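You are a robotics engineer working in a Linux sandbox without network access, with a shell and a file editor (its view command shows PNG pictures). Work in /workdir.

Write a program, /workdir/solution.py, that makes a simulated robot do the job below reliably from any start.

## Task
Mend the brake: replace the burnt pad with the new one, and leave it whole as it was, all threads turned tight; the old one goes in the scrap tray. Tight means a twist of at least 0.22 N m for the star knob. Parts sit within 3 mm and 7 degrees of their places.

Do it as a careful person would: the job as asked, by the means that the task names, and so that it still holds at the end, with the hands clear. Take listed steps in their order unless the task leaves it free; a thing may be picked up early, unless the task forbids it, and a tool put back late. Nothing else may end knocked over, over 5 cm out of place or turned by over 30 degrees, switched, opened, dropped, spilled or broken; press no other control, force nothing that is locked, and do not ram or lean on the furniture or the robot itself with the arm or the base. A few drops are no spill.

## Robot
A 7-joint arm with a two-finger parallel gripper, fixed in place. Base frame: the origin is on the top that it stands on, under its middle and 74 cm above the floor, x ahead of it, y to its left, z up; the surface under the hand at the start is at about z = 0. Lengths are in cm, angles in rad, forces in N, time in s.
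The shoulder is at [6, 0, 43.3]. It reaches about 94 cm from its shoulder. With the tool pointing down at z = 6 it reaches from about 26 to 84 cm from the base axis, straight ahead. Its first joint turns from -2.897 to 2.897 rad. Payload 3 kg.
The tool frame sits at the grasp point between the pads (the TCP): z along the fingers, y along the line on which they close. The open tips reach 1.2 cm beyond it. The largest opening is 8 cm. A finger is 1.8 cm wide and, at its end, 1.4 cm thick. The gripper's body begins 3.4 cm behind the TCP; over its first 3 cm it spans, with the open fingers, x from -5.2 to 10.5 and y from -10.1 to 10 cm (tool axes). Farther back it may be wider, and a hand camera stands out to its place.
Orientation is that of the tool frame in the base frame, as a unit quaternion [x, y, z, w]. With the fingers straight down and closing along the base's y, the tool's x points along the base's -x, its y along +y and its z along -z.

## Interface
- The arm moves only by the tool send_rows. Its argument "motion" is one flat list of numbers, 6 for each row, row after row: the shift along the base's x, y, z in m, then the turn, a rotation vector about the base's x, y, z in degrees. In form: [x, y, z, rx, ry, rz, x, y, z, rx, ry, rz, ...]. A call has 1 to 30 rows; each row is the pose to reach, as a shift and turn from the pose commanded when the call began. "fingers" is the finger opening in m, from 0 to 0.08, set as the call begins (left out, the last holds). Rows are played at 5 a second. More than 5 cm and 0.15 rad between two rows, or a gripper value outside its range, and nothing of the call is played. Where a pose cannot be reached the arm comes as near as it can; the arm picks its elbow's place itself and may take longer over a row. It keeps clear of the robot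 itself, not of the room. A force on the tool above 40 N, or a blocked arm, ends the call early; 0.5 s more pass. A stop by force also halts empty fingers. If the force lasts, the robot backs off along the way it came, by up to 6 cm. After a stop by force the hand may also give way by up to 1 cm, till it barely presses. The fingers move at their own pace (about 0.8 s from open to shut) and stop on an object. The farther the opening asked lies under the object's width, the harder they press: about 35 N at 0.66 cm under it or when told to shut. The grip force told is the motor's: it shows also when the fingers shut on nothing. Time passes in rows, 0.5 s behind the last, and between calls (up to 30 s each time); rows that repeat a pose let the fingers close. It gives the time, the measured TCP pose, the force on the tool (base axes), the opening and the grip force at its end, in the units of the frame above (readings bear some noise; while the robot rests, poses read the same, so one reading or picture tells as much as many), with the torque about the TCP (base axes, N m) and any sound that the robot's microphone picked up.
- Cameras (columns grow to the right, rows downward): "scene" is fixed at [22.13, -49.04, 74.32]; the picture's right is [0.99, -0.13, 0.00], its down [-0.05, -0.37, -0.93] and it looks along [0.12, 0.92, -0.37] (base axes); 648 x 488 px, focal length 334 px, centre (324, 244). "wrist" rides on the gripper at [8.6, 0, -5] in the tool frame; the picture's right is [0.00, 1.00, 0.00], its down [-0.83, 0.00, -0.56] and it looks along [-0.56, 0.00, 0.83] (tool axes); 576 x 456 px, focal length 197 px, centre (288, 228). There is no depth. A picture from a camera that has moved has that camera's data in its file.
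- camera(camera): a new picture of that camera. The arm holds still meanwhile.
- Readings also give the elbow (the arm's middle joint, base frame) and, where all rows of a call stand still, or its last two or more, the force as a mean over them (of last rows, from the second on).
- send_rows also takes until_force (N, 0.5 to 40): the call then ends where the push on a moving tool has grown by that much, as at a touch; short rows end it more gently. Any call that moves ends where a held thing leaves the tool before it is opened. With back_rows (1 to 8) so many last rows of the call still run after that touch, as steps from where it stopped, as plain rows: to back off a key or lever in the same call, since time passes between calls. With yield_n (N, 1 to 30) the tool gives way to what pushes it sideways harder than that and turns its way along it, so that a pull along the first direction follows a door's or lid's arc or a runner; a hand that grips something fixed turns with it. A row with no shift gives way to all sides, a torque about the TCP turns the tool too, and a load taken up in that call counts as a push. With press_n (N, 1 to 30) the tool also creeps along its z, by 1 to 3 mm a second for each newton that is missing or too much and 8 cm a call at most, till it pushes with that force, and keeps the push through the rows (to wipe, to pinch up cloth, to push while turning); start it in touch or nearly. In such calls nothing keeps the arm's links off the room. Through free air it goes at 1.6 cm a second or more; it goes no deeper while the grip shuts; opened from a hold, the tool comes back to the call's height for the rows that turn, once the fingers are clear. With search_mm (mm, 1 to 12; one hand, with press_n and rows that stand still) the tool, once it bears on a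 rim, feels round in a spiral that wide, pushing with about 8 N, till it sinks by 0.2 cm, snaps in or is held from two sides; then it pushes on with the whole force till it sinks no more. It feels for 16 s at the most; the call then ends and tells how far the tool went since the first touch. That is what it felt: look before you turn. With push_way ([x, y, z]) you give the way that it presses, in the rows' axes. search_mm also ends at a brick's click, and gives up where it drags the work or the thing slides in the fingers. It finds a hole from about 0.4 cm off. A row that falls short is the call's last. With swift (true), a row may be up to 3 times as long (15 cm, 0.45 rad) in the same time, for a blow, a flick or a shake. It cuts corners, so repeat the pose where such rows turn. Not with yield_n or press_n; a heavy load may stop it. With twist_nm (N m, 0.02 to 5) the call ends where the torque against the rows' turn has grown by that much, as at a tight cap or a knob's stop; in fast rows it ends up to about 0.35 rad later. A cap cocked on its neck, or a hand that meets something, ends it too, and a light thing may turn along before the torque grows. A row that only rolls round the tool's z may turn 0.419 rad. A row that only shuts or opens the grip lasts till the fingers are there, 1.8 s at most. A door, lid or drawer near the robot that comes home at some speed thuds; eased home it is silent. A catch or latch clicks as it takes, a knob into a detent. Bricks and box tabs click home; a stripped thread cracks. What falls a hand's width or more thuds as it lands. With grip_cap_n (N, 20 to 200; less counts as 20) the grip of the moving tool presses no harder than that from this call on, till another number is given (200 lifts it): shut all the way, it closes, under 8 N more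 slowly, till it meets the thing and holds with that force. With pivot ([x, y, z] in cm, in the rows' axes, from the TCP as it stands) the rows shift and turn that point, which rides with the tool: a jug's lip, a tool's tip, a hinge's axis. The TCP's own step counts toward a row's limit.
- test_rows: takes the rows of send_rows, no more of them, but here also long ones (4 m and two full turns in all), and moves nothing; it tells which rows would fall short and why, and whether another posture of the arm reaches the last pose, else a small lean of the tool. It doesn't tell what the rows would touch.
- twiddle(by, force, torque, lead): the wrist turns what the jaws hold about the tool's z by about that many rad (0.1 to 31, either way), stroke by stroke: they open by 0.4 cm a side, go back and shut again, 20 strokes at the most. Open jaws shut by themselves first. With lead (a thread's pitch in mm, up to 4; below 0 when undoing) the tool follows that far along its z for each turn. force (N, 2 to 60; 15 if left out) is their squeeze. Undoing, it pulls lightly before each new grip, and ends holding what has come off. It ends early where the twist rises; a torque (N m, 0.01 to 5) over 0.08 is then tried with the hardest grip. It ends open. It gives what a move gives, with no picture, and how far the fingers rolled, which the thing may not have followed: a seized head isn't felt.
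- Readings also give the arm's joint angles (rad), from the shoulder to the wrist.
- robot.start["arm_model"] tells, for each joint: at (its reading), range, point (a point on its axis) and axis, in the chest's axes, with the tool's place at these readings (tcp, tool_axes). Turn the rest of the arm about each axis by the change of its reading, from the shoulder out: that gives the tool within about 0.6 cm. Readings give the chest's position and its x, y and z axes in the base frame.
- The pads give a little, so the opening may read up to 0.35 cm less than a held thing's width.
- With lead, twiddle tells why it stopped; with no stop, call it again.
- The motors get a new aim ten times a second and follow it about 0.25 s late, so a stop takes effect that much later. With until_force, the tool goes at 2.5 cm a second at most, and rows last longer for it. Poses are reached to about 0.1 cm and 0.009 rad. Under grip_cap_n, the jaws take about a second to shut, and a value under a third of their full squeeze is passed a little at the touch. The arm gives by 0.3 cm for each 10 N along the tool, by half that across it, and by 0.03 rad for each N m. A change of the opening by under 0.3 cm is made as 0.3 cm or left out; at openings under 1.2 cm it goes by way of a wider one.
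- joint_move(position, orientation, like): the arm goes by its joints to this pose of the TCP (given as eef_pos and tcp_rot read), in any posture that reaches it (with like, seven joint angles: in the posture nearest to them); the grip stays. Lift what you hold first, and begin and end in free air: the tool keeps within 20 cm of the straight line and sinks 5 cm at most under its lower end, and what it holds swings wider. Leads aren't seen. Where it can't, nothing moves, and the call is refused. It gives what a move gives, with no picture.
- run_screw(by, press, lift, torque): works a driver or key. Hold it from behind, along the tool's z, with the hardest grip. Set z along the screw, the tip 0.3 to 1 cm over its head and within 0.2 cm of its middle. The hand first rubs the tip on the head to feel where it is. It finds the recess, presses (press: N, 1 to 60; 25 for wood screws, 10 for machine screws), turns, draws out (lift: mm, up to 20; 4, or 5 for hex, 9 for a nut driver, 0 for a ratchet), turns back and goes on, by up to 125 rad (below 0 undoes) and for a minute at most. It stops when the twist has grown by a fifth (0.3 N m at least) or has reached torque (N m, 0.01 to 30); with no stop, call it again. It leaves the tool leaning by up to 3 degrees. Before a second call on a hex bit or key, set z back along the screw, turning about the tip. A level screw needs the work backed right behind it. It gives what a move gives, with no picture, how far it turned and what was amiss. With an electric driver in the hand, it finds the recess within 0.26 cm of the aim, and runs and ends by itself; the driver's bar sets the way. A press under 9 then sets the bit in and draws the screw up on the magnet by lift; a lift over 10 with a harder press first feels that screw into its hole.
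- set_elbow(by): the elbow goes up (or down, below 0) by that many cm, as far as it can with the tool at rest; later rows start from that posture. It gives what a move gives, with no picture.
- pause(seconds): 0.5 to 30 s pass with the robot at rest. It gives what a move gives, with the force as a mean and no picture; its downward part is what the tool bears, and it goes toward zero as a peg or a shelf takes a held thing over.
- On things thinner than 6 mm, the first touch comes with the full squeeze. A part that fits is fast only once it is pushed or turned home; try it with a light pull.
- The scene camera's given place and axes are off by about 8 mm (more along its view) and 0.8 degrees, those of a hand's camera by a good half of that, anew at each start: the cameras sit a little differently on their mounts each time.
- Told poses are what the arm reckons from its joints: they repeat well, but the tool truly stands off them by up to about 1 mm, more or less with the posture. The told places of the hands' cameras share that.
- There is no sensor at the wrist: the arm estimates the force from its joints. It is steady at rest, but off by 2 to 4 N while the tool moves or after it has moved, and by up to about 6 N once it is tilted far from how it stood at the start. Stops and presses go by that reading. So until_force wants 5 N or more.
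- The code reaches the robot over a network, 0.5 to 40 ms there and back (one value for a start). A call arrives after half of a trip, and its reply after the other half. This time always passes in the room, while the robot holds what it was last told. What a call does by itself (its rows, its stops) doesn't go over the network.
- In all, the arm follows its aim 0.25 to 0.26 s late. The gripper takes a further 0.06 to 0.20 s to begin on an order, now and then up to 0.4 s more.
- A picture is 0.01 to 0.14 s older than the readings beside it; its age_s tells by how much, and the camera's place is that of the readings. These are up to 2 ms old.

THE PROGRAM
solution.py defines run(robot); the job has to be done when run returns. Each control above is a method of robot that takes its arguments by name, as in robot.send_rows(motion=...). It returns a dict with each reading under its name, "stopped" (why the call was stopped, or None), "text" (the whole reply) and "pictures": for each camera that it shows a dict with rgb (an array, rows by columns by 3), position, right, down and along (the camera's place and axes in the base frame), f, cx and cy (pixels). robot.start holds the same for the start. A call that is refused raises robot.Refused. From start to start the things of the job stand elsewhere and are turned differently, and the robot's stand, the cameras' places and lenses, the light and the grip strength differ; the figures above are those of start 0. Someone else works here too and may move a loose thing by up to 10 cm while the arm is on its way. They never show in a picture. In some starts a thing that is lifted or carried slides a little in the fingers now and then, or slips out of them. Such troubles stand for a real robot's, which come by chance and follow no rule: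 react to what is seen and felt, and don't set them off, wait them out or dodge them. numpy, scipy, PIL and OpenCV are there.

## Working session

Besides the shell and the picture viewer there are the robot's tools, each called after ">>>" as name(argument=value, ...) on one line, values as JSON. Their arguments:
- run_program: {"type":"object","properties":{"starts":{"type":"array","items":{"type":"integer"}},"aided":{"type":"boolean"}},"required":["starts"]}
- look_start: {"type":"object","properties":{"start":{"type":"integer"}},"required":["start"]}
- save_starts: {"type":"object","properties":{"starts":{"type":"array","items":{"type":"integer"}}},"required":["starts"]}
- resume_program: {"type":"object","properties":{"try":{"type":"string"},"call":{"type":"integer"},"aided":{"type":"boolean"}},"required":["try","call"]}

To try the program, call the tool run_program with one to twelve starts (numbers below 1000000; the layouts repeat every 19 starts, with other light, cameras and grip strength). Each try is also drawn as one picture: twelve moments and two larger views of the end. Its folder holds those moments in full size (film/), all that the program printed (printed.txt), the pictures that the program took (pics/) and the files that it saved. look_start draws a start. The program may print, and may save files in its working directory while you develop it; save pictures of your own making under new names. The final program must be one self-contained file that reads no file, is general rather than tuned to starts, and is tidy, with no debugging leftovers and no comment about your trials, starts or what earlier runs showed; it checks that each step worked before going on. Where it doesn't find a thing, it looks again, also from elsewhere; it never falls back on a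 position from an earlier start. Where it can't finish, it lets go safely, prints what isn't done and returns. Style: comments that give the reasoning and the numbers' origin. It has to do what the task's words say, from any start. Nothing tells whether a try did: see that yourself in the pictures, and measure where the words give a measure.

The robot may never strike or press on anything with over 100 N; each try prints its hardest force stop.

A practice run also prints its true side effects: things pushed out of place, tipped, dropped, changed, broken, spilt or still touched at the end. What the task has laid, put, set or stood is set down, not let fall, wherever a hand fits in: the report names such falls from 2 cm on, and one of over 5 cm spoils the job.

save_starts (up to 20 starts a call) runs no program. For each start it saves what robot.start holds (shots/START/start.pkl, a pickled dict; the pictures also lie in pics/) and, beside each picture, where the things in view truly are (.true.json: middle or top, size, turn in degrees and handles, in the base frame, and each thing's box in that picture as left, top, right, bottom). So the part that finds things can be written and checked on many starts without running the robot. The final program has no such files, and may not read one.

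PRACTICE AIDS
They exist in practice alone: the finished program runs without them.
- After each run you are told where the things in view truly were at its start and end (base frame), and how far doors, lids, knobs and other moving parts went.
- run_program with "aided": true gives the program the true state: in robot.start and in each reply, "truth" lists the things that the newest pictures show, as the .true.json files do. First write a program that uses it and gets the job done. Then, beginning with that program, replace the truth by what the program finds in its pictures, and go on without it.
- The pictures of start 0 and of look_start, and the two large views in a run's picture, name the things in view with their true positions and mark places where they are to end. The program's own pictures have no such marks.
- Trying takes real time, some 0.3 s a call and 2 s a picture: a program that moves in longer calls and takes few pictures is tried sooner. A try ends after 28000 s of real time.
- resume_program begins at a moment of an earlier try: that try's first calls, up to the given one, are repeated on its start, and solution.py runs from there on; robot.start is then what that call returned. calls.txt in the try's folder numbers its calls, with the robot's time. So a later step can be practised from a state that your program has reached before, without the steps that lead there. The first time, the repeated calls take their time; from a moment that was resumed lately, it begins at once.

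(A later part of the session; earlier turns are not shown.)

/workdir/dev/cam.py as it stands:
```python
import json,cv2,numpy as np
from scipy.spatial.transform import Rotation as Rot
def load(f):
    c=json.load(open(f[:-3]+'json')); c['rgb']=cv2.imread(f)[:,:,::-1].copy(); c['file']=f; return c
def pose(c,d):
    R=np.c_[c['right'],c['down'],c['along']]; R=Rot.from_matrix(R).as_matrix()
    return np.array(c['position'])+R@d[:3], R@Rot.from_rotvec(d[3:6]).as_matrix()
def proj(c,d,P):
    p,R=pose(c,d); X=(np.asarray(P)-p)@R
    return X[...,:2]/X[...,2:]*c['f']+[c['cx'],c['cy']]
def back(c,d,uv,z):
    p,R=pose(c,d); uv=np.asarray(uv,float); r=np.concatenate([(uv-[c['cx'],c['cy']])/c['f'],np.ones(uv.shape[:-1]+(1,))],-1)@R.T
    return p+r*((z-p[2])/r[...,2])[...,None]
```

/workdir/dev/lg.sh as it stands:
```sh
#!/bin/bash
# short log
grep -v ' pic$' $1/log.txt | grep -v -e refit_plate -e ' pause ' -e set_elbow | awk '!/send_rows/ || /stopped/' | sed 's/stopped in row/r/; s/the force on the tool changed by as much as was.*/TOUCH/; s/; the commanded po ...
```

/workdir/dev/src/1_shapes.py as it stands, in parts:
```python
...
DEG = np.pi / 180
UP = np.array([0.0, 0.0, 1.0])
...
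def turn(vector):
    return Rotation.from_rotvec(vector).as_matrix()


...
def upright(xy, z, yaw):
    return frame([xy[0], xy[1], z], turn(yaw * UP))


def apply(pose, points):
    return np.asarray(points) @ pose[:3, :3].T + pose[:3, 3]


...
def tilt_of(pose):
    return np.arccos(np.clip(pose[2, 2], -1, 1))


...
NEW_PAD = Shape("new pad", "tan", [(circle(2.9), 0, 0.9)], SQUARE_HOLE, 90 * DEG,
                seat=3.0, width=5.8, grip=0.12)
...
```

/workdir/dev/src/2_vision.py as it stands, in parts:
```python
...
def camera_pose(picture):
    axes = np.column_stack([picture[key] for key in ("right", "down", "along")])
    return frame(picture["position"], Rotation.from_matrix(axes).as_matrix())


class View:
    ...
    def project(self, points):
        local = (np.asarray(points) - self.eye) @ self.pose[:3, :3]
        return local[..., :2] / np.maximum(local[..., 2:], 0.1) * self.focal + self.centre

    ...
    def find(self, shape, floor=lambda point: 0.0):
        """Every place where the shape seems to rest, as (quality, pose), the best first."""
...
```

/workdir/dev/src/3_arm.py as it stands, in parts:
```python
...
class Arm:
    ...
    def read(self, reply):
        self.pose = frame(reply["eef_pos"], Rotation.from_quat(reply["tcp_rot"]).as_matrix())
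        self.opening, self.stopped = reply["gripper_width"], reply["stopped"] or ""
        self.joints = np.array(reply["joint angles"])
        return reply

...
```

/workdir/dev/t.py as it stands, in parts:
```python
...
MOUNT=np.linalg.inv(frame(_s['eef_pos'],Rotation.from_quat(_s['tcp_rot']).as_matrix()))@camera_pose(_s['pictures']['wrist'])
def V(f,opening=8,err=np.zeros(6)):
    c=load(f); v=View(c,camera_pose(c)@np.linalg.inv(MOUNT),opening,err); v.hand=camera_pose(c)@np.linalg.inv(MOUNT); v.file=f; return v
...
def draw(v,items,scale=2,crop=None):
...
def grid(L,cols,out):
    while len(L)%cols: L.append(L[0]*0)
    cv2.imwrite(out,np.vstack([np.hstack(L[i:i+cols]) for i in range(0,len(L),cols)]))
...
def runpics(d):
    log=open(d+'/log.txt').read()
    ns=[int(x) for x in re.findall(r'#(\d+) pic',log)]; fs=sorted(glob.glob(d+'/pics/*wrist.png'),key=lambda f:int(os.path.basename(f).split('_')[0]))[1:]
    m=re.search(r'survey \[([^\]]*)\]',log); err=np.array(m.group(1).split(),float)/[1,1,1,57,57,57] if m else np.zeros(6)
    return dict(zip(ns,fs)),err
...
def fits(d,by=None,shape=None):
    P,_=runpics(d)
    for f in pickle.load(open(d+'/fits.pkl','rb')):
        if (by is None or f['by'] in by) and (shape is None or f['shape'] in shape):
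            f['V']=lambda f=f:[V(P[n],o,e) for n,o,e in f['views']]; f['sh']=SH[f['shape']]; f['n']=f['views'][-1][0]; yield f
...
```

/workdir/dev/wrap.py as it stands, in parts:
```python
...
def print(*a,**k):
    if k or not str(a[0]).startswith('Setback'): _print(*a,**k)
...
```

```bash
cd /workdir; dev/lg.sh runs/034_start22 170 | tail -n +117 | head -80; cat runs/034_start22/printed.txt | tail -20; ls runs/034_start22/pics | tail -40
```

```text
recover
retrieve star knob
search star knob
   choose [-7.79 52.22 31.02] tw71 yaw175 p34 cost 0.00 (best 0.00) via z31
inspect star knob
   choose [-5.39 55.13 11.02] tw14 yaw115 p34 cost 1.05 (best 1.05) via z31
   choose [ 0.93 58.14 10.98] tw20 yaw115 p34 cost 0.00 (best 0.00) via z11
   inspect [-3.32 52.1   1.68] y4.7 t39.8 TRUE [-3.3, 52.2, 1.7] y-102.0 t40
pick star knob
   choose [-3.06 52.28  2.07] tw115 yaw-145 p0 cost 0.35 (best 0.35) via z11
   confirm star knob [-3.29 52.02  1.68] y4.3 t39.8 s0.87 TRUE [-3.3, 52.2, 1.7] y-102.0 t40
   lower -0.04
   confirm star knob [-3.31 52.    1.68] y6.1 t39.8 s0.65 TRUE [-3.3, 52.2, 1.7] y-102.0 t40
park
   choose [-3.43 51.96  1.71] tw24 yaw124 p40 cost 1.33 (best 1.33) via z7
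   refit_hold star knob [-3.52 51.87  7.09] y-78.0 t0.5 in-tool [-1.16 -0.01  1.34] lp 40.4 s0.77 TRUE [-3.4, 51.9, 7.3] y162.0 t2
   #346 send_rows t746 [-3.42, 52.03, 1.68] F [0.8, 0.3, 0.9] w 4.73 27.8  r 10: TOUCH
   lower -0.10
   confirm star knob [-3.4  51.91  1.25] y-77.5 t0.0 s0.85 TRUE [-3.4, 52.0, 1.3] y162.0 t0
pick star knob
   choose [-3.4  51.91  2.  ] tw122 yaw-137 p0 cost 0.37 (best 0.37) via z7
   confirm star knob [-3.29 51.93  1.25] y-77.9 t0.0 s0.89 TRUE [-3.4, 52.0, 1.3] y162.0 t0
   lower 0.01
   confirm star knob [-3.26 51.92  1.25] y-75.8 t0.0 s0.67 TRUE [-3.4, 52.0, 1.3] y162.0 t0
thread
   choose [10.43 49.98 14.31] tw45 yaw130 p0 cost 0.00 (best 0.00) via z16
   #365 send_rows t769 [-3.29, 51.84, 15.62] F [-0.4, -1.7, -1.7] w 0.0 21.4  r 5: the held thing left the tool
TROUBLE r 5: the held thing left the tool
recover
retrieve star knob
search star knob
   choose [-7.67 52.16 31.02] tw70 yaw175 p34 cost 0.00 (best 0.00) via z31
inspect star knob
   choose [-4.88 54.74 11.02] tw29 yaw130 p34 cost 0.79 (best 0.79) via z31
   choose [ 0.41 59.2  10.95] tw35 yaw130 p34 cost 0.00 (best 0.00) via z11
   inspect [-3.21 51.75  1.25] y-17.0 t0.0 TRUE [-3.2, 51.8, 1.3] y163.0 t0
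pick star knob
   choose [-3.21 51.75  2.  ] tw123 yaw-137 p0 cost 0.37 (best 0.37) via z11
   confirm star knob [-3.11 51.72  1.25] y-16.6 t0.0 s0.92 TRUE [-3.2, 51.8, 1.3] y163.0 t0
   lower 0.01
   confirm star knob [-3.12 51.7   1.25] y-16.2 t0.0 s0.80 TRUE [-3.2, 51.8, 1.3] y163.0 t0
thread
   choose [10.43 49.98 14.31] tw45 yaw130 p0 cost 0.00 (best 0.00) via z16
   refit_hold star knob [ 3.23 58.38 15.41] y-111.0 t1.4 in-tool [-0.05  0.01  2.02] lp -1.0 s0.93 TRUE [3.4, 58.4, 15.5] y70.0 t0
   #405 send_rows t823 [10.49, 49.95, 14.46] F [0.0, 3.3, 0.8] w 4.73 28.1  r 8: TOUCH
   lower 0.12
tighten
   #406 twiddle t847 [10.34, 49.94, 14.42] F [-0.8, 0.0, 0.4] w 0.0 20.4 2.967 the grip shut on nothing [ 1.27  0.44  0.18  2.36 -0.22  0.36 -0.8 ]
TROUBLE the jaws lost the knob (last support 0.93)
recover
unscrew
   choose [ 4.84 56.49 19.4 ] tw39 yaw130 p0 cost 0.00 (best 0.00) via z19
   choose [10.36 49.89 17.4 ] tw45 yaw130 p0 cost 0.00 (best 0.00) via z19
TROUBLE the knob does not show on the spindle (last support 0.00)
recover
unscrew
   choose [ 2.33 52.87 19.4 ] tw66 yaw160 p0 cost 0.52 (best 0.52) via z19
   choose [14.45 51.85 17.4 ] tw19 yaw100 p0 cost 0.52 (best 0.52) via z19
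TROUBLE the knob does not show on the spindle (last support 0.00)
recover
unscrew
   choose [ 8.9  58.44 19.4 ] tw13 yaw100 p0 cost 0.58 (best 0.58) via z19
   choose [ 7.81 46.26 17.4 ] tw72 yaw160 p0 cost 0.59 (best 0.59) via z19
TROUBLE the knob does not show on the spindle (last support 0.00)
recover
unscrew
   choose [ 4.89 56.49 19.4 ] tw39 yaw130 p0 cost 0.70 (best 0.70) via z19
   choose [10.4  49.89 17.4 ] tw45 yaw130 p0 cost 0.70 (best 0.70) via z19
TROUBLE the knob does not show on the spindle (last support 0.00)
recover
withdraw
END cpu 33
Not done: the star knob is not fitted
362_wrist.json
362_wrist.png
366_wrist.json
366_wrist.png
375_wrist.json
375_wrist.png
380_wrist.json
380_wrist.png
386_wrist.json
386_wrist.png
390_wrist.json
390_wrist.png
406_wrist.json
406_wrist.png
411_wrist.json
411_wrist.png
415_wrist.json
415_wrist.png
421_wrist.json
421_wrist.png
425_wrist.json
425_wrist.png
434_wrist.json
434_wrist.png
449_wrist.json
449_wrist.png
453_wrist.json
453_wrist.png
462_wrist.json
462_wrist.png
467_wrist.json
467_wrist.png
475_wrist.json
475_wrist.png
479_wrist.json
479_wrist.png
488_wrist.json
488_wrist.png
492_wrist.json
492_wrist.png
```

View /workdir/runs/034_start22/film.png

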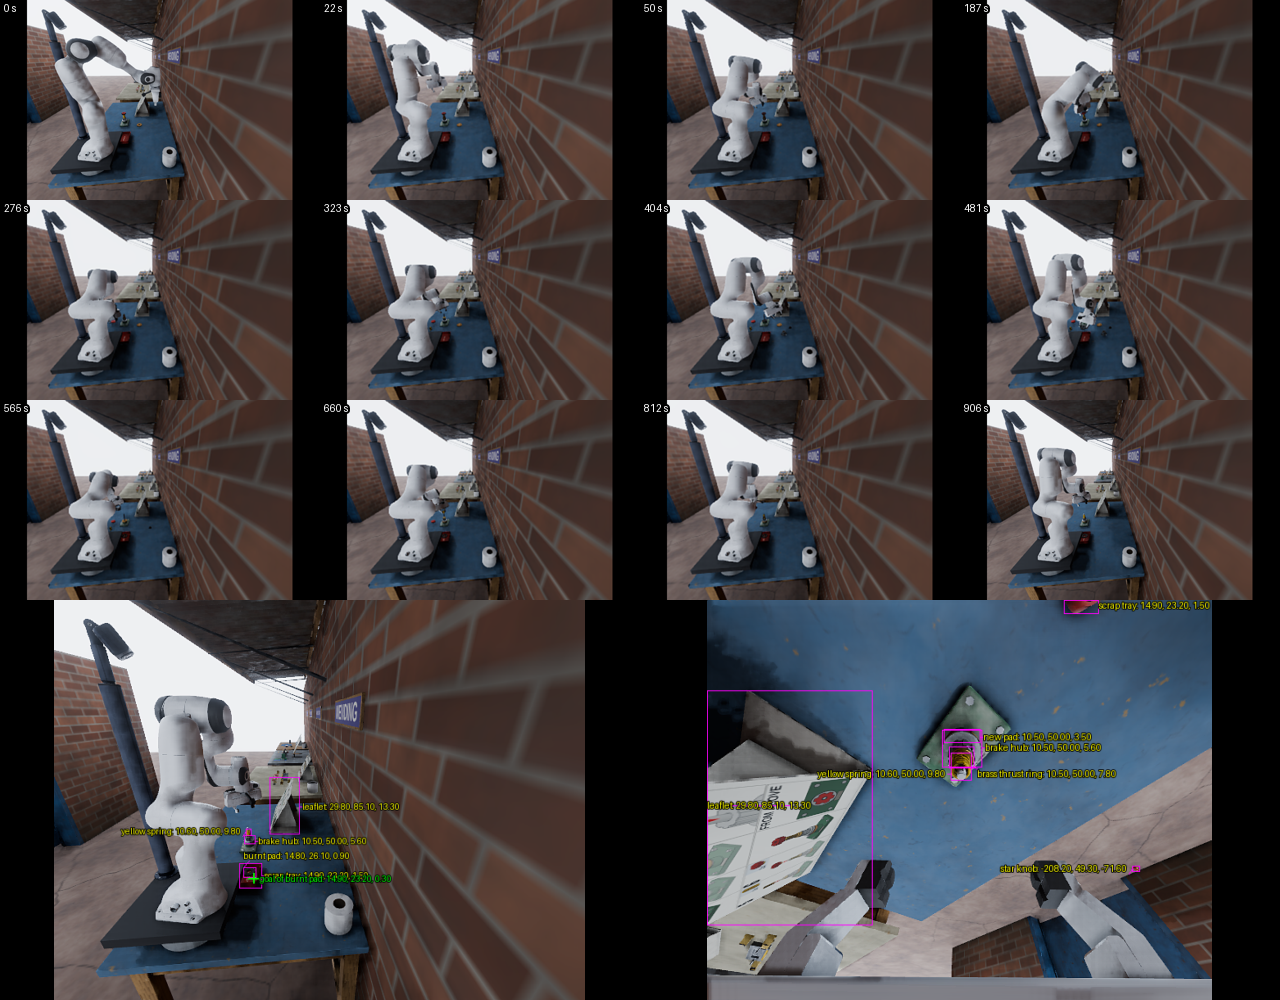

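```bash
cd /workdir; grep -n -A22 'refit_hold star knob \[ 3.23' runs/034_start22/log.txt | cut -c1-170; for d in runs/02[68]* runs/034*; do echo -n "$d: "; awk '/^tighten/{print prev2 " | " prev; getline; print "     " $0; exit} {prev2=prev; prev=$0}' $d/log.txt | cut -c1-110 | tr '\n' ' '; echo; done
```

```text
361:   refit_hold star knob [ 3.23 58.38 15.41] y-111.0 t1.4 in-tool [-0.05  0.01  2.02] lp -1.0 s0.93 TRUE [3.4, 58.4, 15.5] y70.0 t0
362-   #403 send_rows t820 [10.51, 49.87, 15.47] F [-0.4, 1.0, 1.0] w 4.73 28.0   
363-   #404 send_rows t821 [10.47, 49.87, 15.01] F [-1.0, 0.6, 0.4] w 4.73 28.4   
364-   #405 send_rows t823 [10.49, 49.95, 14.46] F [0.0, 3.3, 0.8] w 4.73 28.1  stopped in row 8: the force on the tool changed by as much as was aske 
365-   lower 0.12
366-tighten
367-   #406 twiddle t847 [10.34, 49.94, 14.42] F [-0.8, 0.0, 0.4] w 0.0 20.4 2.967 the grip shut on nothing [ 1.27  0.44  0.18  2.36 -0.22  0.36 -0.8 ]
368-TROUBLE the jaws lost the knob (last support 0.93)
369-recover
370-   #407 pause t849 [10.34, 49.94, 14.42] F [-0.7, -0.2, 0.3] w 0.0 20.6   
371-   #408 send_rows t851 [10.35, 49.94, 14.41] F [-0.8, -0.2, 0.4] w 8.01 0.1   
372-unscrew
373-   #411 send_rows t855 [10.36, 49.92, 16.0] F [0.8, -0.3, 0.4] w 6.8 0.1   
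374-   choose [ 4.84 56.49 19.4 ] tw39 yaw130 p0 cost 0.00 (best 0.00) via z19
375-   #415 pic
376-   refit_plate [10.47 49.94  0.  ] y90.0 t0.0 s0.98
377-   choose [10.36 49.89 17.4 ] tw45 yaw130 p0 cost 0.00 (best 0.00) via z19
378-   #419 pic
379-TROUBLE the knob does not show on the spindle (last support 0.00)
380-recover
381-   #420 pause t862 [10.43, 49.97, 17.46] F [-0.9, -0.7, 1.1] w 6.8 0.0   
382-   #421 send_rows t864 [10.42, 49.99, 17.47] F [-0.6, 0.8, 1.0] w 7.81 0.0   
383-unscrew
runs/026_start1: 
runs/026_start11:    #307 send_rows t720 [45.0, -10.52, 14.37] F [0.5, 0.7, 2.1] w 4.72 25.0  stopped in row 9: the force on the         #308 twiddle t786 [45.05, -10.46, 13.87] F [1.5, 0.8, 0.1] w 7.14 0.0 19.548  [ 0.41  0.37 -0.51  2.63 
runs/026_start14:    #304 send_rows t691 [55.07, 15.5, 14.3] F [-0.6, -2.0, 1.0] w 4.72 38.2  stopped in row 9: the force on the         #305 twiddle t760 [55.0, 15.47, 13.94] F [-3.1, 0.0, -0.4] w 7.14 0.0 19.024  [ 0.94  0.56 -0.55  2.28 
runs/026_start2:    lower 0.19 |    #311 send_rows t668 [20.5, 50.04, 14.31] F [0.5, 0.5, -1.6] w 4.7 24.9  stopped in row 2: i         #312 twiddle t735 [20.53, 50.0, 13.82] F [0.6, -0.5, -1.9] w 7.13 0.1 18.85  [ 1.65  0.51 -0.32  2.28  
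runs/026_start3:    #356 send_rows t1014 [10.48, 50.06, 14.29] F [0.7, -2.5, -1.9] w 4.73 38.0  stopped in row 9: the force on          #357 twiddle t1082 [10.53, 50.02, 13.79] F [-0.8, -1.4, 0.6] w 7.14 0.1 18.675  [ 1.58  0.45 -0.09  2. 
runs/026_start7:    lower 0.32 |    #324 send_rows t722 [46.27, 24.27, 14.28] F [-0.2, -1.6, 1.8] w 4.71 31.8  stopped in row 2         #325 twiddle t789 [46.26, 24.27, 13.82] F [1.2, -0.9, 0.7] w 7.14 0.1 19.024  [ 1.13  0.47 -0.49  2.42 
runs/028_start1:    #373 send_rows t740 [20.52, 45.15, 14.55] F [-1.9, 0.0, 1.8] w 4.7 22.4  stopped in row 9: the force on the         #374 twiddle t806 [20.46, 45.05, 13.99] F [0.9, 2.1, 2.3] w 7.12 0.0 18.85  [ 1.58  0.41 -0.26  2.45   
runs/028_start10:    #313 send_rows t679 [20.53, 49.95, 14.27] F [-1.7, 0.0, 1.0] w 4.71 29.8  stopped in row 8: the force on th         #314 twiddle t745 [20.48, 50.0, 13.76] F [-1.5, -0.7, 0.7] w 7.13 0.0 18.85  [ 1.69  0.52 -0.35  2.28  
runs/028_start12:    #313 send_rows t702 [10.39, 50.06, 14.34] F [1.4, 0.3, 0.6] w 4.72 30.8  stopped in row 8: the force on the         #314 twiddle t769 [10.43, 49.99, 13.82] F [0.9, 0.4, 1.5] w 7.13 0.1 18.675  [ 1.57  0.45 -0.07  2.36  
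runs/028_start13:    #302 send_rows t670 [55.16, -20.54, 14.36] F [-0.4, 2.3, 0.3] w 4.69 37.8  stopped in row 8: the force on t         #303 twiddle t738 [55.07, -20.58, 13.98] F [-0.4, 0.9, -1.4] w 7.1 0.1 18.85  [ 0.2   0.59 -0.53  2.23 
runs/028_start15:    #364 send_rows t734 [10.49, 54.97, 14.3] F [0.8, 2.3, 0.7] w 4.73 24.3  stopped in row 9: the force on the          #365 twiddle t800 [10.49, 55.0, 13.92] F [0.7, 0.6, -0.4] w 7.14 0.1 18.675  [ 1.61  0.54 -0.1   2.18  
runs/028_start16:    #327 send_rows t713 [15.5, 54.89, 14.29] F [2.2, 2.2, -3.0] w 4.72 32.9  stopped in row 10: the force on th         #328 twiddle t781 [15.5, 55.01, 13.82] F [0.1, -2.1, -0.1] w 7.14 0.0 18.151  [ 1.55  0.56 -0.14  2.15 
runs/028_start17:    lower 0.20 |    #559 send_rows t1018 [39.22, 24.46, 14.3] F [-0.2, 1.0, 3.5] w 4.73 30.1  stopped in row 2:         #560 twiddle t1085 [39.22, 24.39, 13.89] F [-0.2, 0.1, 1.8] w 7.14 0.0 19.024  [ 1.23  0.37 -0.46  2.6 
runs/028_start4:    lower 0.24 |    #340 send_rows t718 [20.49, 54.99, 14.29] F [-0.7, -1.1, 1.0] w 4.73 29.3  stopped in row 2         #341 twiddle t785 [20.52, 54.94, 13.84] F [0.1, -0.5, -0.7] w 7.13 0.0 18.85  [ 1.71  0.61 -0.36  2.11 
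runs/028_start5:    lower 0.17 |    #320 send_rows t682 [20.45, 50.0, 14.3] F [1.3, -3.1, 1.2] w 4.7 37.5  stopped in row 2: it         #321 twiddle t749 [20.41, 50.06, 13.75] F [0.9, -1.1, 0.0] w 7.14 0.1 18.85  [ 1.64  0.51 -0.3   2.28  
runs/028_start6:    lower 0.25 |    #371 send_rows t796 [31.32, -39.23, 14.29] F [-0.3, 0.2, 2.2] w 4.71 30.5  stopped in row 2         #372 twiddle t864 [31.49, -39.18, 13.85] F [0.9, -1.3, 0.8] w 7.11 0.1 19.548  [-0.16  0.55 -0.69  2.4 
runs/028_start8:    #326 send_rows t731 [20.63, 54.95, 14.61] F [-0.2, -1.1, 0.8] w 4.7 34.7  stopped in row 9: the force on th         #327 twiddle t801 [20.4, 54.97, 14.02] F [2.2, -0.6, 0.7] w 7.12 0.0 18.85  [ 1.55  0.57 -0.21  2.14   
runs/028_start9:    #309 send_rows t707 [20.54, 54.9, 14.35] F [3.4, 4.8, -0.3] w 4.71 34.6  stopped in row 10: the force on th         #310 twiddle t774 [20.51, 54.99, 13.91] F [1.9, 1.1, -0.9] w 7.12 0.2 18.85  [ 1.7   0.61 -0.35  2.1   
runs/034_start18:    #306 send_rows t678 [15.47, 55.04, 14.29] F [-1.0, 1.3, 0.3] w 4.73 27.8  stopped in row 9: the force on th         #307 twiddle t744 [15.47, 55.05, 13.9] F [0.3, 1.0, 0.1] w 7.13 0.0 18.675  [ 1.58  0.56 -0.16  2.15   
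runs/034_start19:    lower 0.21 |    #333 send_rows t739 [15.47, 55.01, 14.26] F [-0.2, -1.3, -1.3] w 4.72 30.4  stopped in row          #334 twiddle t807 [15.48, 54.99, 13.83] F [0.5, -1.5, 0.4] w 7.12 0.1 18.675  [ 1.52  0.55 -0.11  2.16 
runs/034_start22:    #405 send_rows t823 [10.49, 49.95, 14.46] F [0.0, 3.3, 0.8] w 4.73 28.1  stopped in row 8: the force on the         #406 twiddle t847 [10.34, 49.94, 14.42] F [-0.8, 0.0, 0.4] w 0.0 20.4 2.967 the grip shut on nothing [ 
runs/034_start25:    #360 send_rows t758 [31.61, -39.28, 14.34] F [3.2, 1.6, 0.5] w 4.7 37.9  stopped in row 8: the force on the         #361 twiddle t825 [31.51, -39.23, 13.83] F [-0.1, -0.8, 0.0] w 7.13 0.1 19.024  [-0.2   0.54 -0.67  2. 
runs/034_start26:    #313 send_rows t728 [46.38, 24.41, 14.64] F [-0.4, -1.2, -1.8] w 4.7 35.0  stopped in row 10: the force on          #314 twiddle t798 [46.32, 24.46, 14.11] F [-1.9, 0.5, -2.2] w 7.13 0.0 19.024  [ 1.14  0.46 -0.49  2.4 
runs/034_start31:    lower 0.29 |    #305 send_rows t697 [10.62, 49.84, 14.32] F [-0.7, -1.9, 0.3] w 4.72 23.9  stopped in row 2         #306 twiddle t762 [10.54, 49.93, 13.83] F [-0.6, -0.3, -0.8] w 7.13 0.1 18.675  [ 1.62  0.45 -0.12  2. 
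runs/034_start33:    #310 send_rows t701 [55.04, 15.47, 14.35] F [1.4, 0.1, -1.1] w 4.71 33.9  stopped in row 8: the force on th         #311 twiddle t767 [55.04, 15.45, 14.01] F [2.0, 1.4, -1.5] w 7.13 0.1 19.024  [ 0.92  0.56 -0.53  2.29 
runs/034_start34:    lower 0.21 |    #307 send_rows t678 [10.48, 54.93, 14.36] F [0.2, -2.8, 0.1] w 4.74 25.6  stopped in row 2:         #308 twiddle t744 [10.47, 54.97, 13.93] F [-0.8, -0.1, -1.6] w 7.14 0.0 18.675  [ 1.65  0.54 -0.14  2. 
runs/034_start35:    #305 send_rows t707 [15.54, 54.99, 14.27] F [-1.5, -0.5, 1.4] w 4.72 32.4  stopped in row 7: the force on t         #306 twiddle t775 [15.52, 54.99, 13.72] F [-0.9, 0.1, 0.5] w 7.15 0.1 18.675  [ 1.58  0.56 -0.16  2.16 
runs/034_start36: 
```

```bash
cd /workdir; sed -n 395,412p runs/034_start22/calls.txt | cut -c1-260; ls runs | tail -30
```

```text
395 807.1 s send_rows
396 808.4 s set_elbow
397 808.4 s test_rows
398 808.5 s test_rows
399 811.8 s send_rows
400 815.1 s send_rows
401 815.2 s camera
402 817.8 s send_rows
403 819.5 s send_rows
404 821.1 s send_rows
405 823.2 s send_rows
406 847.4 s twiddle
407 849.4 s pause
408 851.3 s send_rows
409 852.5 s send_rows
410 853.8 s send_rows
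411 855.2 s send_rows
412 855.2 s test_rows
026_start3
026_start7
027_start3
028_start1
028_start10
028_start12
028_start13
028_start15
028_start16
028_start17
028_start4
028_start5
028_start6
028_start8
028_start9
029_start12
030_start12
031_start12
032_start12
033_start12
034_start18
034_start19
034_start22
034_start25
034_start26
034_start31
034_start33
034_start34
034_start35
034_start36
```

```bash
cd /workdir; for d in runs/02[68]* runs/034*; do echo -n "$d: "; awk '/^thread/{buf=""} /refit_hold star|lower|stopped in row 2: it/{buf=buf " || " $0} /^tighten/{print buf; exit}' $d/log.txt | sed 's/refit_hold star knob//; s/send_rows t[0-9]*//; s/F \[.*stopped in row 2:/->/; s/  */ /g' | cut -c1-250; echo; done | grep -v '^$'; cat runs/034_start36/log.txt | cut -c1-200; cat dev/t.py
```

```text
runs/026_start1: 
runs/026_start11:  || [50.5 -0.66 15.37] y59.7 t0.4 in-tool [-0.13 0.1 2.11] lp -0.7 s0.90 TRUE [50.5, -0.9, 15.4] y1.0 t1 || lower -0.06
runs/026_start14:  || [60.24 25.26 15.5 ] y62.7 t1.0 in-tool [-0.01 0.01 2.04] lp -0.8 s0.90 TRUE [60.2, 25.2, 15.5] y3.0 t1 || lower -0.06
runs/026_start2:  || [14.99 59.89 15.37] y119.1 t1.8 in-tool [-0.12 0.18 2.1 ] lp -1.7 s0.87 TRUE [15.1, 59.7, 15.5] y119.0 t0 || lower 0.19 || #311 [20.5, 50.04, 14.31] -> it sank and bears again, or is held from two sides; 
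runs/026_start3:  || [ 3.16 58.61 15.39] y129.3 t0.7 in-tool [-0. 0.16 2.11] lp -1.0 s0.93 TRUE [3.3, 58.5, 15.5] y10.0 t0 || lower -0.14
runs/026_start7:  || [48.96 35.18 15.34] y75.0 t1.1 in-tool [-0.13 0.05 2.03] lp -1.2 s0.95 TRUE [49.0, 35.2, 15.4] y-164.0 t0 || lower 0.32 || #324 [46.27, 24.27, 14.28] -> it sank and bears again, or is held from two sides; 
runs/028_start1:  || [15.38 54.94 15.37] y116.7 t1.1 in-tool [0.01 0.15 2.11] lp -1.5 s0.97 TRUE [15.5, 54.8, 15.5] y117.0 t1 || lower 0.11
runs/028_start10:  || [14.92 59.64 15.36] y118.4 t1.2 in-tool [-0.02 0.09 1.99] lp -1.1 s0.90 TRUE [15.1, 59.6, 15.4] y119.0 t0 || lower -0.05
runs/028_start12:  || [ 3. 58.36 15.41] y130.5 t1.5 in-tool [0.05 0.04 2.06] lp -1.3 s0.90 TRUE [3.2, 58.4, 15.5] y-110.0 t1 || lower -0.04
runs/028_start13:  || [ 65.48 -16.3 15.41] y22.4 t1.3 in-tool [-0.12 0.09 2.07] lp -1.2 s0.97 TRUE [65.2, -16.4, 15.5] y22.0 t0 || lower -0.03
runs/028_start15:  || [ 3.16 63.53 15.29] y130.8 t1.9 in-tool [-0.15 0.1 2.13] lp -2.2 s0.92 TRUE [3.3, 63.5, 15.4] y-109.0 t0 || lower -0.17
runs/028_start16:  || [14.43 65.99 15.32] y94.1 t2.2 in-tool [-0.2 -0.01 2.11] lp -1.9 s0.82 TRUE [14.4, 66.0, 15.5] y-146.0 t0 || lower -0.16
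runs/028_start17:  || [40.93 35.46 15.41] y-39.2 t1.3 in-tool [-0.1 0.15 2.09] lp -1.3 s0.92 TRUE [41.0, 35.3, 15.5] y21.0 t0 || lower 0.20 || #559 [39.22, 24.46, 14.3] -> it sank and bears again, or is held from two sides; 
runs/028_start4:  || [14.88 64.67 15.42] y120.0 t1.5 in-tool [-0.17 0.12 2.12] lp -1.3 s0.95 TRUE [15.0, 64.6, 15.5] y-120.0 t1 || lower 0.24 || #340 [20.49, 54.99, 14.29] -> it sank and bears again, or is held from two sides; 
runs/028_start5:  || [15.14 59.87 15.37] y118.5 t1.1 in-tool [-0.2 0.09 2.08] lp -0.9 s0.97 TRUE [15.2, 59.7, 15.4] y119.0 t0 || lower 0.17 || #320 [20.45, 50.0, 14.3] -> it sank and bears again, or is held from two sides; 
runs/028_start6:  || [ 42.16 -35.42 15.47] y78.7 t1.0 in-tool [-0.2 0.18 2.01] lp -1.0 s0.92 TRUE [42.1, -35.6, 15.5] y-161.0 t0 || lower 0.25 || #371 [31.32, -39.23, 14.29] -> it sank and bears again, or is held from two sides; 
runs/028_start8:  || [14.85 64.72 15.3 ] y119.8 t3.5 in-tool [-0.14 0.12 2.17] lp -3.4 s0.85 TRUE [15.0, 64.6, 15.4] y121.0 t0 || lower 0.14
runs/028_start9:  || [14.55 64.41 15.27] y119.5 t1.7 in-tool [-0.17 0.04 2.23] lp -1.8 s0.93 TRUE [14.7, 64.4, 15.5] y-120.0 t0 || lower -0.21
runs/034_start18:  || [ 9.03 64.16 15.34] y124.6 t1.0 in-tool [-0.04 0.12 2.06] lp -0.7 s0.91 TRUE [9.1, 64.0, 15.4] y-115.0 t1 || lower -0.08
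runs/034_start19:  || [ 8.96 64.21 15.51] y125.9 t1.1 in-tool [-0.17 0.11 2.01] lp -1.4 s0.93 TRUE [9.1, 64.1, 15.5] y-114.0 t0 || lower 0.21 || #333 [15.47, 55.01, 14.26] -> it sank and bears again, or is held from two sides; 
runs/034_start22:  || [ 3.23 58.38 15.41] y-111.0 t1.4 in-tool [-0.05 0.01 2.02] lp -1.0 s0.93 TRUE [3.4, 58.4, 15.5] y70.0 t0 || lower 0.12
runs/034_start25:  || [ 42.55 -41.4 15.35] y-11.4 t1.2 in-tool [-0.06 0.09 2.09] lp -1.2 s0.93 TRUE [42.3, -41.5, 15.4] y109.0 t0 || lower -0.07
runs/034_start26:  || [48.97 35.3 15.25] y75.6 t2.0 in-tool [-0.13 0.05 2.19] lp -1.9 s0.95 TRUE [48.9, 35.1, 15.4] y-164.0 t0 || lower 0.12
runs/034_start31:  || [ 3.16 58.44 15.27] y129.4 t2.0 in-tool [-0.26 0.06 2.09] lp -1.6 s0.92 TRUE [3.3, 58.5, 15.4] y-110.0 t0 || lower 0.29 || #305 [10.62, 49.84, 14.32] -> it sank and bears again, or is held from two sides; 
runs/034_start33:  || [60. 25.19 15.55] y61.8 t1.3 in-tool [ 0.05 -0. 2.01] lp -1.7 s0.76 TRUE [60.0, 25.2, 15.5] y3.0 t0 || lower 0.00
runs/034_start34:  || [ 2.98 63.36 15.35] y129.9 t1.4 in-tool [-0.18 0.03 2.23] lp -1.3 s0.89 TRUE [3.2, 63.4, 15.5] y-109.0 t0 || lower 0.21 || #307 [10.48, 54.93, 14.36] -> it sank and bears again, or is held from two sides; 
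runs/034_start35:  || [ 8.96 64.04 15.44] y125.8 t0.7 in-tool [-0.09 0.11 1.93] lp -0.7 s0.93 TRUE [9.1, 64.0, 15.5] y-114.0 t0 || lower 0.02
runs/034_start36: 
survey
   #3 pic
   #4 set_elbow t4 [45.8, -3.76, 43.99] F [-0.2, -3.0, -1.2] w 8.0 0.0   [ 0.21 -0.48 -0.28  2.52 -0.15  1.09  0.12]
   choose [42.86 20.42 40.34] tw-83 yaw-54 p30 cost 0.00 (best 0.00) via z44
   #8 pic
   choose [40.4  24.93 32.02] tw-0 yaw36 p0 cost 0.32 (best 0.32) via z40
   #13 pic
   choose [36.86 28.54 40.34] tw83 yaw126 p30 cost 0.00 (best 0.00) via z40
   #18 pic
   choose [39.22 24.19 32.02] tw165 yaw-159 p0 cost 0.51 (best 0.51) via z40
   #23 pic
   #24 set_elbow t28 [39.23, 24.23, 31.98] F [1.8, -4.0, -0.2] w 8.0 0.0   [ 1.06 -0.26 -0.44  2.65 -0.17  0.74 -2.75]
   choose [39.54 27.09 32.33] tw57 yaw96 p45 cost 0.00 (best 0.00) via z32
   #29 pic
   survey [ 0.18 -0.27 -0.55 -0.22  0.11 -0.64] plate [39.17 24.37  0.  ] y45.1 t0.0 tray [23.21  2.01  0.  ] y44.8 t0.0 []
retrieve new pad
import sys,glob,json,pickle,time,os
sys.path.insert(0,'/workdir/dev')
exec(''.join(open(f).read() for f in sorted(glob.glob('/workdir/dev/src/*.py'))))
from cam import load
np.set_printoptions(precision=2,suppress=True,linewidth=160)
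_s=pickle.load(open('/workdir/shots/0/start.pkl','rb'))
MOUNT=np.linalg.inv(frame(_s['eef_pos'],Rotation.from_quat(_s['tcp_rot']).as_matrix()))@camera_pose(_s['pictures']['wrist'])
def V(f,opening=8,err=np.zeros(6)):
    c=load(f); v=View(c,camera_pose(c)@np.linalg.inv(MOUNT),opening,err); v.hand=camera_pose(c)@np.linalg.inv(MOUNT); v.file=f; return v
def truth(s):
    T={}
    for n in ('wrist','scene'):
        for t in json.load(open(f'/workdir/shots/{s}/pics/000_{n}.true.json'))['things']:
            if 'centre' in t:T[t['name']]=t
    return T
def draw(v,items,scale=2,crop=None):
    im=v.rgb[:,:,::-1].astype('u1').copy(); im=(255*(im/255.)**0.7).astype('u1')
    e=cv2.morphologyEx(np.uint8(v.clear),cv2.MORPH_GRADIENT,np.ones((2,2)))>0; im[e]=(255,0,255)
    im=cv2.resize(im,None,fx=scale,fy=scale,interpolation=cv2.INTER_CUBIC)
    for sh,po in items:
        P,n=v._outline(sh,po)
        for u in v.project(apply(po,P)): cv2.circle(im,tuple(np.int32(((u+.5)*scale-.5)*16)),14,(0,255,0),-1,shift=4)
    if crop: im=im[int(crop[1]*scale):int(crop[3]*scale),int(crop[0]*scale):int(crop[2]*scale)]
    return np.ascontiguousarray(im)
def grid(L,cols,out):
    while len(L)%cols: L.append(L[0]*0)
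    cv2.imwrite(out,np.vstack([np.hstack(L[i:i+cols]) for i in range(0,len(L),cols)]))
import re
def runpics(d):
    log=open(d+'/log.txt').read()
    ns=[int(x) for x in re.findall(r'#(\d+) pic',log)]; fs=sorted(glob.glob(d+'/pics/*wrist.png'),key=lambda f:int(os.path.basename(f).split('_')[0]))[1:]
    m=re.search(r'survey \[([^\]]*)\]',log); err=np.array(m.group(1).split(),float)/[1,1,1,57,57,57] if m else np.zeros(6)
    return dict(zip(ns,fs)),err
SH={s.name:s for s in (KNOB,SPRING,RING,HUB,OLD_PAD,NEW_PAD,PLATE,TRAY)}
def fits(d,by=None,shape=None):
    P,_=runpics(d)
    for f in pickle.load(open(d+'/fits.pkl','rb')):
        if (by is None or f['by'] in by) and (shape is None or f['shape'] in shape):
            f['V']=lambda f=f:[V(P[n],o,e) for n,o,e in f['views']]; f['sh']=SH[f['shape']]; f['n']=f['views'][-1][0]; yield f
def crop(v,sh,po,half=50,scale=5,mask=False):
    c=v.project(apply(po,sh.middle)); c=np.int32(np.clip(c,half,[576-half,456-half]))
    box=(c[0]-half,c[1]-half,c[0]+half,c[1]+half); a=draw(v,[(sh,po)],scale,box)
    if not mask: return a
    r=v.rgb; v.rgb=np.dstack([v.colours[sh.colour]*200.]*3); b=draw(v,[(sh,po)],scale,box); v.rgb=r; return np.vstack([a,b])
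```

```bash
cd /workdir; grep -h nudge runs/034_*/log.txt | awk '{ if ($2==2) printf "\n"; printf "%s ", $3 }'; echo; grep TROUBLE runs/034_*/log.txt | cut -c1-150
```

```text
0.18 0.19 0.82 0.51 0.80 0.89 
0.03 -0.06 0.22 0.15 0.11 0.59 0.57 
0.18 0.17 0.81 0.72 0.97 0.73 
0.08 0.10 0.17 0.49 0.43 0.56 0.47 
0.04 0.11 0.80 0.76 0.64 0.43 
-0.19 -0.15 0.40 0.52 0.21 0.37 
0.01 -0.01 0.45 0.21 0.64 0.47 
-0.02 -0.03 0.58 0.76 0.38 0.44 
runs/034_start19/log.txt:TROUBLE stopped in row 5: the held thing left the tool; the commanded pose is now the measured one (last support 0.90)
runs/034_start22/log.txt:TROUBLE stopped in row 5: the held thing left the tool; the commanded pose is now the measured one (last support 0.64)
runs/034_start22/log.txt:TROUBLE stopped in row 5: the held thing left the tool; the commanded pose is now the measured one (last support 0.67)
runs/034_start22/log.txt:TROUBLE the jaws lost the knob (last support 0.93)
runs/034_start22/log.txt:TROUBLE the knob does not show on the spindle (last support 0.00)
runs/034_start22/log.txt:TROUBLE the knob does not show on the spindle (last support 0.00)
runs/034_start22/log.txt:TROUBLE the knob does not show on the spindle (last support 0.00)
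runs/034_start22/log.txt:TROUBLE the knob does not show on the spindle (last support 0.00)
runs/034_start25/log.txt:TROUBLE stopped in row 5: the held thing left the tool; the commanded pose is now the measured one (last support 0.57)
```

```bash
cd /workdir; cat > dev/t20.py <<'E'
exec(open('/workdir/dev/t.py').read())
from collections import defaultdict
R=defaultdict(list)
for d in sorted(glob.glob('runs/02[68]*')+glob.glob('runs/034*')):
    if not os.path.exists(d+'/fits.pkl'): continue
    for f in fits(d,['refit_hold','confirm']):
        if f['truth'] is None: continue
        sh=f['sh']; m=apply(f['pose'],sh.middle); e=m-np.array(f['truth']['centre'])
        if np.linalg.norm(e)>0.8 or tilt_of(f['pose'])>0.2: continue
        c=load(runpics(d)[0][f['n']]); hand=camera_pose(c)@np.linalg.inv(MOUNT); yaw=np.arctan2(-hand[0,1],hand[1,1])
        R[(f['shape'],f['by'])].append(np.r_[e@turn(yaw*UP),tilt_of(f['pose'])/DEG])
for k in sorted(R): a=np.array(R[k]); print(k,len(a),a.mean(0),a.std(0))
E
python3 dev/t20.py
```

```text
('burnt pad', 'confirm') 196 [ 0.12  0.07 -0.12  0.  ] [0.11 0.07 0.04 0.  ]
('burnt pad', 'refit_hold') 56 [ 0.04  0.07 -0.03  0.69] [0.08 0.07 0.06 0.53]
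('hub', 'confirm') 83 [ 0.06  0.07 -0.    0.  ] [0.07 0.09 0.   0.  ]
('hub', 'refit_hold') 55 [ 0.07  0.07 -0.16  0.58] [0.06 0.08 0.09 0.29]
('new pad', 'confirm') 120 [ 0.07  0.05 -0.05  0.  ] [0.08 0.08 0.   0.  ]
('new pad', 'refit_hold') 29 [ 0.07  0.06 -0.19  1.06] [0.07 0.07 0.09 0.6 ]
('spring', 'confirm') 87 [0.04 0.08 0.   0.  ] [0.09 0.08 0.   0.  ]
('spring', 'refit_hold') 54 [ 0.07  0.07 -0.13  0.52] [0.07 0.07 0.1  0.36]
('star knob', 'confirm') 190 [ 0.    0.06 -0.05  0.  ] [0.09 0.07 0.   0.  ]
('star knob', 'refit_hold') 58 [ 0.12  0.07 -0.1   1.5 ] [0.1  0.08 0.08 1.41]
('thrust ring', 'confirm') 85 [ 0.06  0.06 -0.05  0.  ] [0.06 0.06 0.   0.  ]
('thrust ring', 'refit_hold') 52 [ 0.07  0.08 -0.27  1.66] [0.07 0.07 0.1  0.68]
```

```bash
cd /workdir; cat > dev/t21.py <<'E'
exec(open('/workdir/dev/t.py').read())
d='runs/034_start36'
P,err=runpics(d)
L=[]
for n,f in P.items():
    v=V(f,8,err); fs=v.find(NEW_PAD); print(n,[(round(q,2),p[:3,3]) for q,p in fs], v.project([68.9,33.1,.5]))
    L.append(draw(v,[(NEW_PAD,upright((68.9,33.1),0,0))],1))
grid(L,3,'/tmp/a.png')
E
python3 dev/t21.py
```

```text
3 [(np.float64(0.51), array([68.9 , 33.15, -0.  ])), (np.float64(0.06), array([40.7 , 29.57,  0.  ]))] [422.24 215.96]
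8 [(np.float64(0.6), array([68.97, 33.06,  0.  ])), (np.float64(0.44), array([112.2 ,  47.08,   0.  ])), (np.float64(0.07), array([101.14,  56.54,   0.  ]))] [401.02 255.42]
13 [(np.float64(0.52), array([69.16, 33.15,  0.  ]))] [247.94 265.86]
18 [(np.float64(0.64), array([68.92, 33.04,  0.  ])), (np.float64(0.27), array([ 16.79, -49.02,   0.  ])), (np.float64(0.19), array([102.9 ,  56.41,   0.  ]))] [167.46 171.83]
23 [] [ 312.4  -198.98]
29 [(np.float64(0.59), array([68.84, 33.04,  0.  ]))] [137.97 290.85]
```

```bash
cd /workdir; cat > solution.py <<'E'
import numpy as np
def run(robot):
    def show(n,r): print(n, r['time'], r['eef_pos'], r['contact_force'], r['wrist_torque'], r['gripper_width'], np.round(r['joint angles'][6],2), r['stopped']); return r
    show('start',robot.start)
    r=show('search',robot.send_rows(motion=[0.0]*12, press_n=8, search_mm=3, push_way=[0,0,-1])); print(r['text'][:600])
    r=show('search2',robot.send_rows(motion=[0.0]*12, press_n=8, search_mm=3, push_way=[0,0,-1]))
    rows=[]
    for k in range(1,22): rows+=[0,0,0,0,0,-min(k,20)*7]
    r=show('turn',robot.send_rows(motion=rows, press_n=6, push_way=[0,0,-1]))
    rows=[]
    for k in range(1,9): rows+=[0,0,k*0.0012,0,0,0]
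    r=show('pull',robot.send_rows(motion=rows, until_force=12))
    r=show('pause',robot.pause(seconds=1))
E
```

```text
(no output)
```

>>> resume_program(try="034_start22", call=405, aided=true)

```text
start 22: the program ran to its end; ended at 852 s after 5 calls; force stops 0; side effects: brk knob is still touched; picture: runs/035_start22/film.png
truly, at the start (base frame, cm): new pad middle [27.9, 44.3, 0.5], turned 109.0 degrees; brake hub middle [10.5, 50.0, 5.6], turned -90.0 degrees; star knob middle [10.5, 50.0, 12.6], turned -90.0 degrees; scrap tray top [15.0, 23.0, 0.3], turned 90.0 degrees; trial roll middle [54.0, -5.0, 4.9], turned -60.0 degrees
truly, at the end (base frame, cm): new pad middle [10.5, 50.0, 3.5], turned -88.0 degrees; brake hub middle [10.5, 50.0, 5.6], turned -90.0 degrees; brass thrust ring middle [10.5, 50.0, 7.8], turned -90.0 degrees; yellow spring middle [10.5, 50.0, 9.8], turned -73.0 degrees; star knob middle [10.5, 50.0, 13.5], turned -70.0 degrees; burnt pad middle [14.8, 26.1, 0.9], turned -148.0 degrees; scrap tray top [14.9, 23.2, 0.3], turned 90.0 degrees; scrap tray middle [14.9, 23.2, 1.5], turned -90.0 degrees; leaflet middle [29.8, 85.1, 13.3], turned -91.0 degrees
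start 823.2 [10.48, 49.94, 14.46] [0.0, 3.3, 0.8] [-0.21, -0.12, 0.14] 4.73 -0.76 stopped in row 8: the force on the tool changed by as much as was asked; the commanded pose now lies on the row's line, as far along as the tool got
search 840.3 [10.49, 49.95, 14.33] [2.5, 3.0, 6.5] [-0.06, -0.1, 0.01] 4.73 -0.74 None
time: 840.3
eef_pos: [10.49, 49.95, 14.33]
tcp_rot: [0.906, -0.423, -0.001, 0.003]
contact_force: [2.5, 3.0, 6.5]
mean force: [0.13, 0.01, 6.35]
wrist_torque: [-0.06, -0.1, 0.01]
gripper_width: 4.73
gripper_force: 27.5
joint angles: [1.412, 0.436, 0.059, 2.365, -0.065, 0.347, -0.742]
elbow: [8.8, 20.59, 68.49]
joints allow a turn about the tool's z of: [3.316, -3.665]
the tool went since the first touch: [-0.01, 0.01, 0.0]
chest position: [0.0, 0.01, 43.31]
chest axes: [[1.0, 0.0, 0.0], [0.0, 1.0, 0.0001], [0.0, -0.0001, 1.0]]
search2 844.2 [10.56, 49.98, 14.36] [-0.6, -1.6, 2.4] [0.05, 0.06, -0.06] 4.73 -0.75 stopped in row 2: it sank and bears again, or is held from two sides; the commanded pose is now the measured one
turn 849.0 [10.48, 49.99, 14.27] [-2.1, -5.6, 6.9] [-0.07, -0.08, 0.13] 4.73 1.34 None
pull 850.9 [10.48, 49.98, 14.27] [-1.6, -3.8, -1.9] [-0.11, -0.11, 0.1] 4.73 1.34 stopped in row 7: the force on the tool changed by as much as was asked; the commanded pose now lies on the row's line, as far along as the tool got
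pause 852.4 [10.48, 49.98, 14.27] [-1.6, -3.9, -1.5] [-0.08, -0.12, 0.1] 4.73 1.34 None
```

```bash
cd /workdir; cat > solution.py <<'E'
import numpy as np
def run(robot):
    def show(n,r): print(n, r['time'], r['eef_pos'], r['contact_force'], r['wrist_torque'], r['gripper_width'], np.round(r['joint angles'][6],2), r['stopped']); return r
    show('start',robot.start)
    def pull():
        rows=[]
        for k in range(1,7): rows+=[0,0,k*0.0012,0,0,0]
        r=show('pull',robot.send_rows(motion=rows, until_force=10))
    def press(deg,n):
        rows=[]
        for k in range(1,n+4): rows+=[0,0,0,0,0,-min(k,n)*deg/n]
        r=show('turn%d'%deg,robot.send_rows(motion=rows, press_n=6, push_way=[0,0,-1]))
    for deg,n in ((0,3),(10,3),(30,5),(60,10),(60,10)):
        press(deg,n); pull()
E
```

```text
(no output)
```

>>> resume_program(try="034_start22", call=405, aided=true)

```text
start 22: the program ran to its end; ended at 843 s after 10 calls; force stops 0; side effects: brk knob is still touched; picture: runs/036_start22/film.png
truly, at the start (base frame, cm): new pad middle [27.9, 44.3, 0.5], turned 109.0 degrees; brake hub middle [10.5, 50.0, 5.6], turned -90.0 degrees; star knob middle [10.5, 50.0, 12.6], turned -90.0 degrees; scrap tray top [15.0, 23.0, 0.3], turned 90.0 degrees; trial roll middle [54.0, -5.0, 4.9], turned -60.0 degrees
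truly, at the end (base frame, cm): new pad middle [10.5, 50.0, 3.5], turned -88.0 degrees; brake hub middle [10.5, 50.0, 5.6], turned -90.0 degrees; brass thrust ring middle [10.5, 50.0, 7.8], turned -90.0 degrees; yellow spring middle [10.5, 50.0, 9.8], turned -73.0 degrees; star knob middle [10.5, 50.0, 13.5], turned -90.0 degrees; burnt pad middle [14.8, 26.1, 0.9], turned -148.0 degrees; scrap tray top [14.9, 23.2, 0.3], turned 90.0 degrees; scrap tray middle [14.9, 23.2, 1.5], turned -90.0 degrees; leaflet middle [29.8, 85.1, 13.3], turned -91.0 degrees
start 823.2 [10.48, 49.94, 14.46] [0.0, 3.3, 0.8] [-0.21, -0.12, 0.14] 4.73 -0.76 stopped in row 8: the force on the tool changed by as much as was asked; the commanded pose now lies on the row's line, as far along as the tool got
turn0 824.9 [10.5, 49.93, 14.35] [-0.1, 2.3, 4.5] [-0.22, -0.08, 0.13] 4.73 -0.76 None
pull 826.6 [10.49, 49.81, 14.81] [-0.2, 0.0, -0.9] [-0.09, -0.07, 0.09] 4.73 -0.76 None
turn10 828.4 [10.53, 49.92, 14.38] [0.2, 1.3, 6.2] [-0.17, -0.05, 0.11] 4.73 -0.61 None
pull 830.1 [10.51, 49.8, 14.9] [0.4, -1.4, -2.3] [0.12, 0.02, -0.01] 4.73 -0.61 None
turn30 832.2 [10.5, 49.94, 14.35] [-1.2, -0.9, 5.4] [0.06, -0.1, 0.16] 4.73 -0.17 None
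pull 834.0 [10.49, 49.94, 14.35] [-0.9, 1.3, 0.8] [0.12, -0.11, 0.16] 4.73 -0.17 stopped in row 6: the force on the tool changed by as much as was asked; the commanded pose now lies on the row's line, as far along as the tool got
turn60 837.1 [10.47, 49.96, 14.33] [0.6, 0.6, 6.8] [-0.14, 0.01, 0.14] 4.73 0.73 None
pull 838.9 [10.47, 49.96, 14.33] [1.0, 4.2, -0.8] [-0.05, 0.05, 0.1] 4.73 0.73 stopped in row 6: the force on the tool changed by as much as was asked; the commanded pose now lies on the row's line, as far along as the tool got
turn60 842.0 [10.47, 49.99, 14.3] [-0.6, 4.5, 4.3] [-0.2, -0.08, 0.16] 4.73 1.62 None
pull 843.4 [10.47, 49.99, 14.3] [-0.3, 4.4, 0.7] [-0.24, -0.08, 0.15] 4.73 1.62 stopped in row 4: the force on the tool changed by as much as was asked; the commanded pose now lies on the row's line, as far along as the tool got
```

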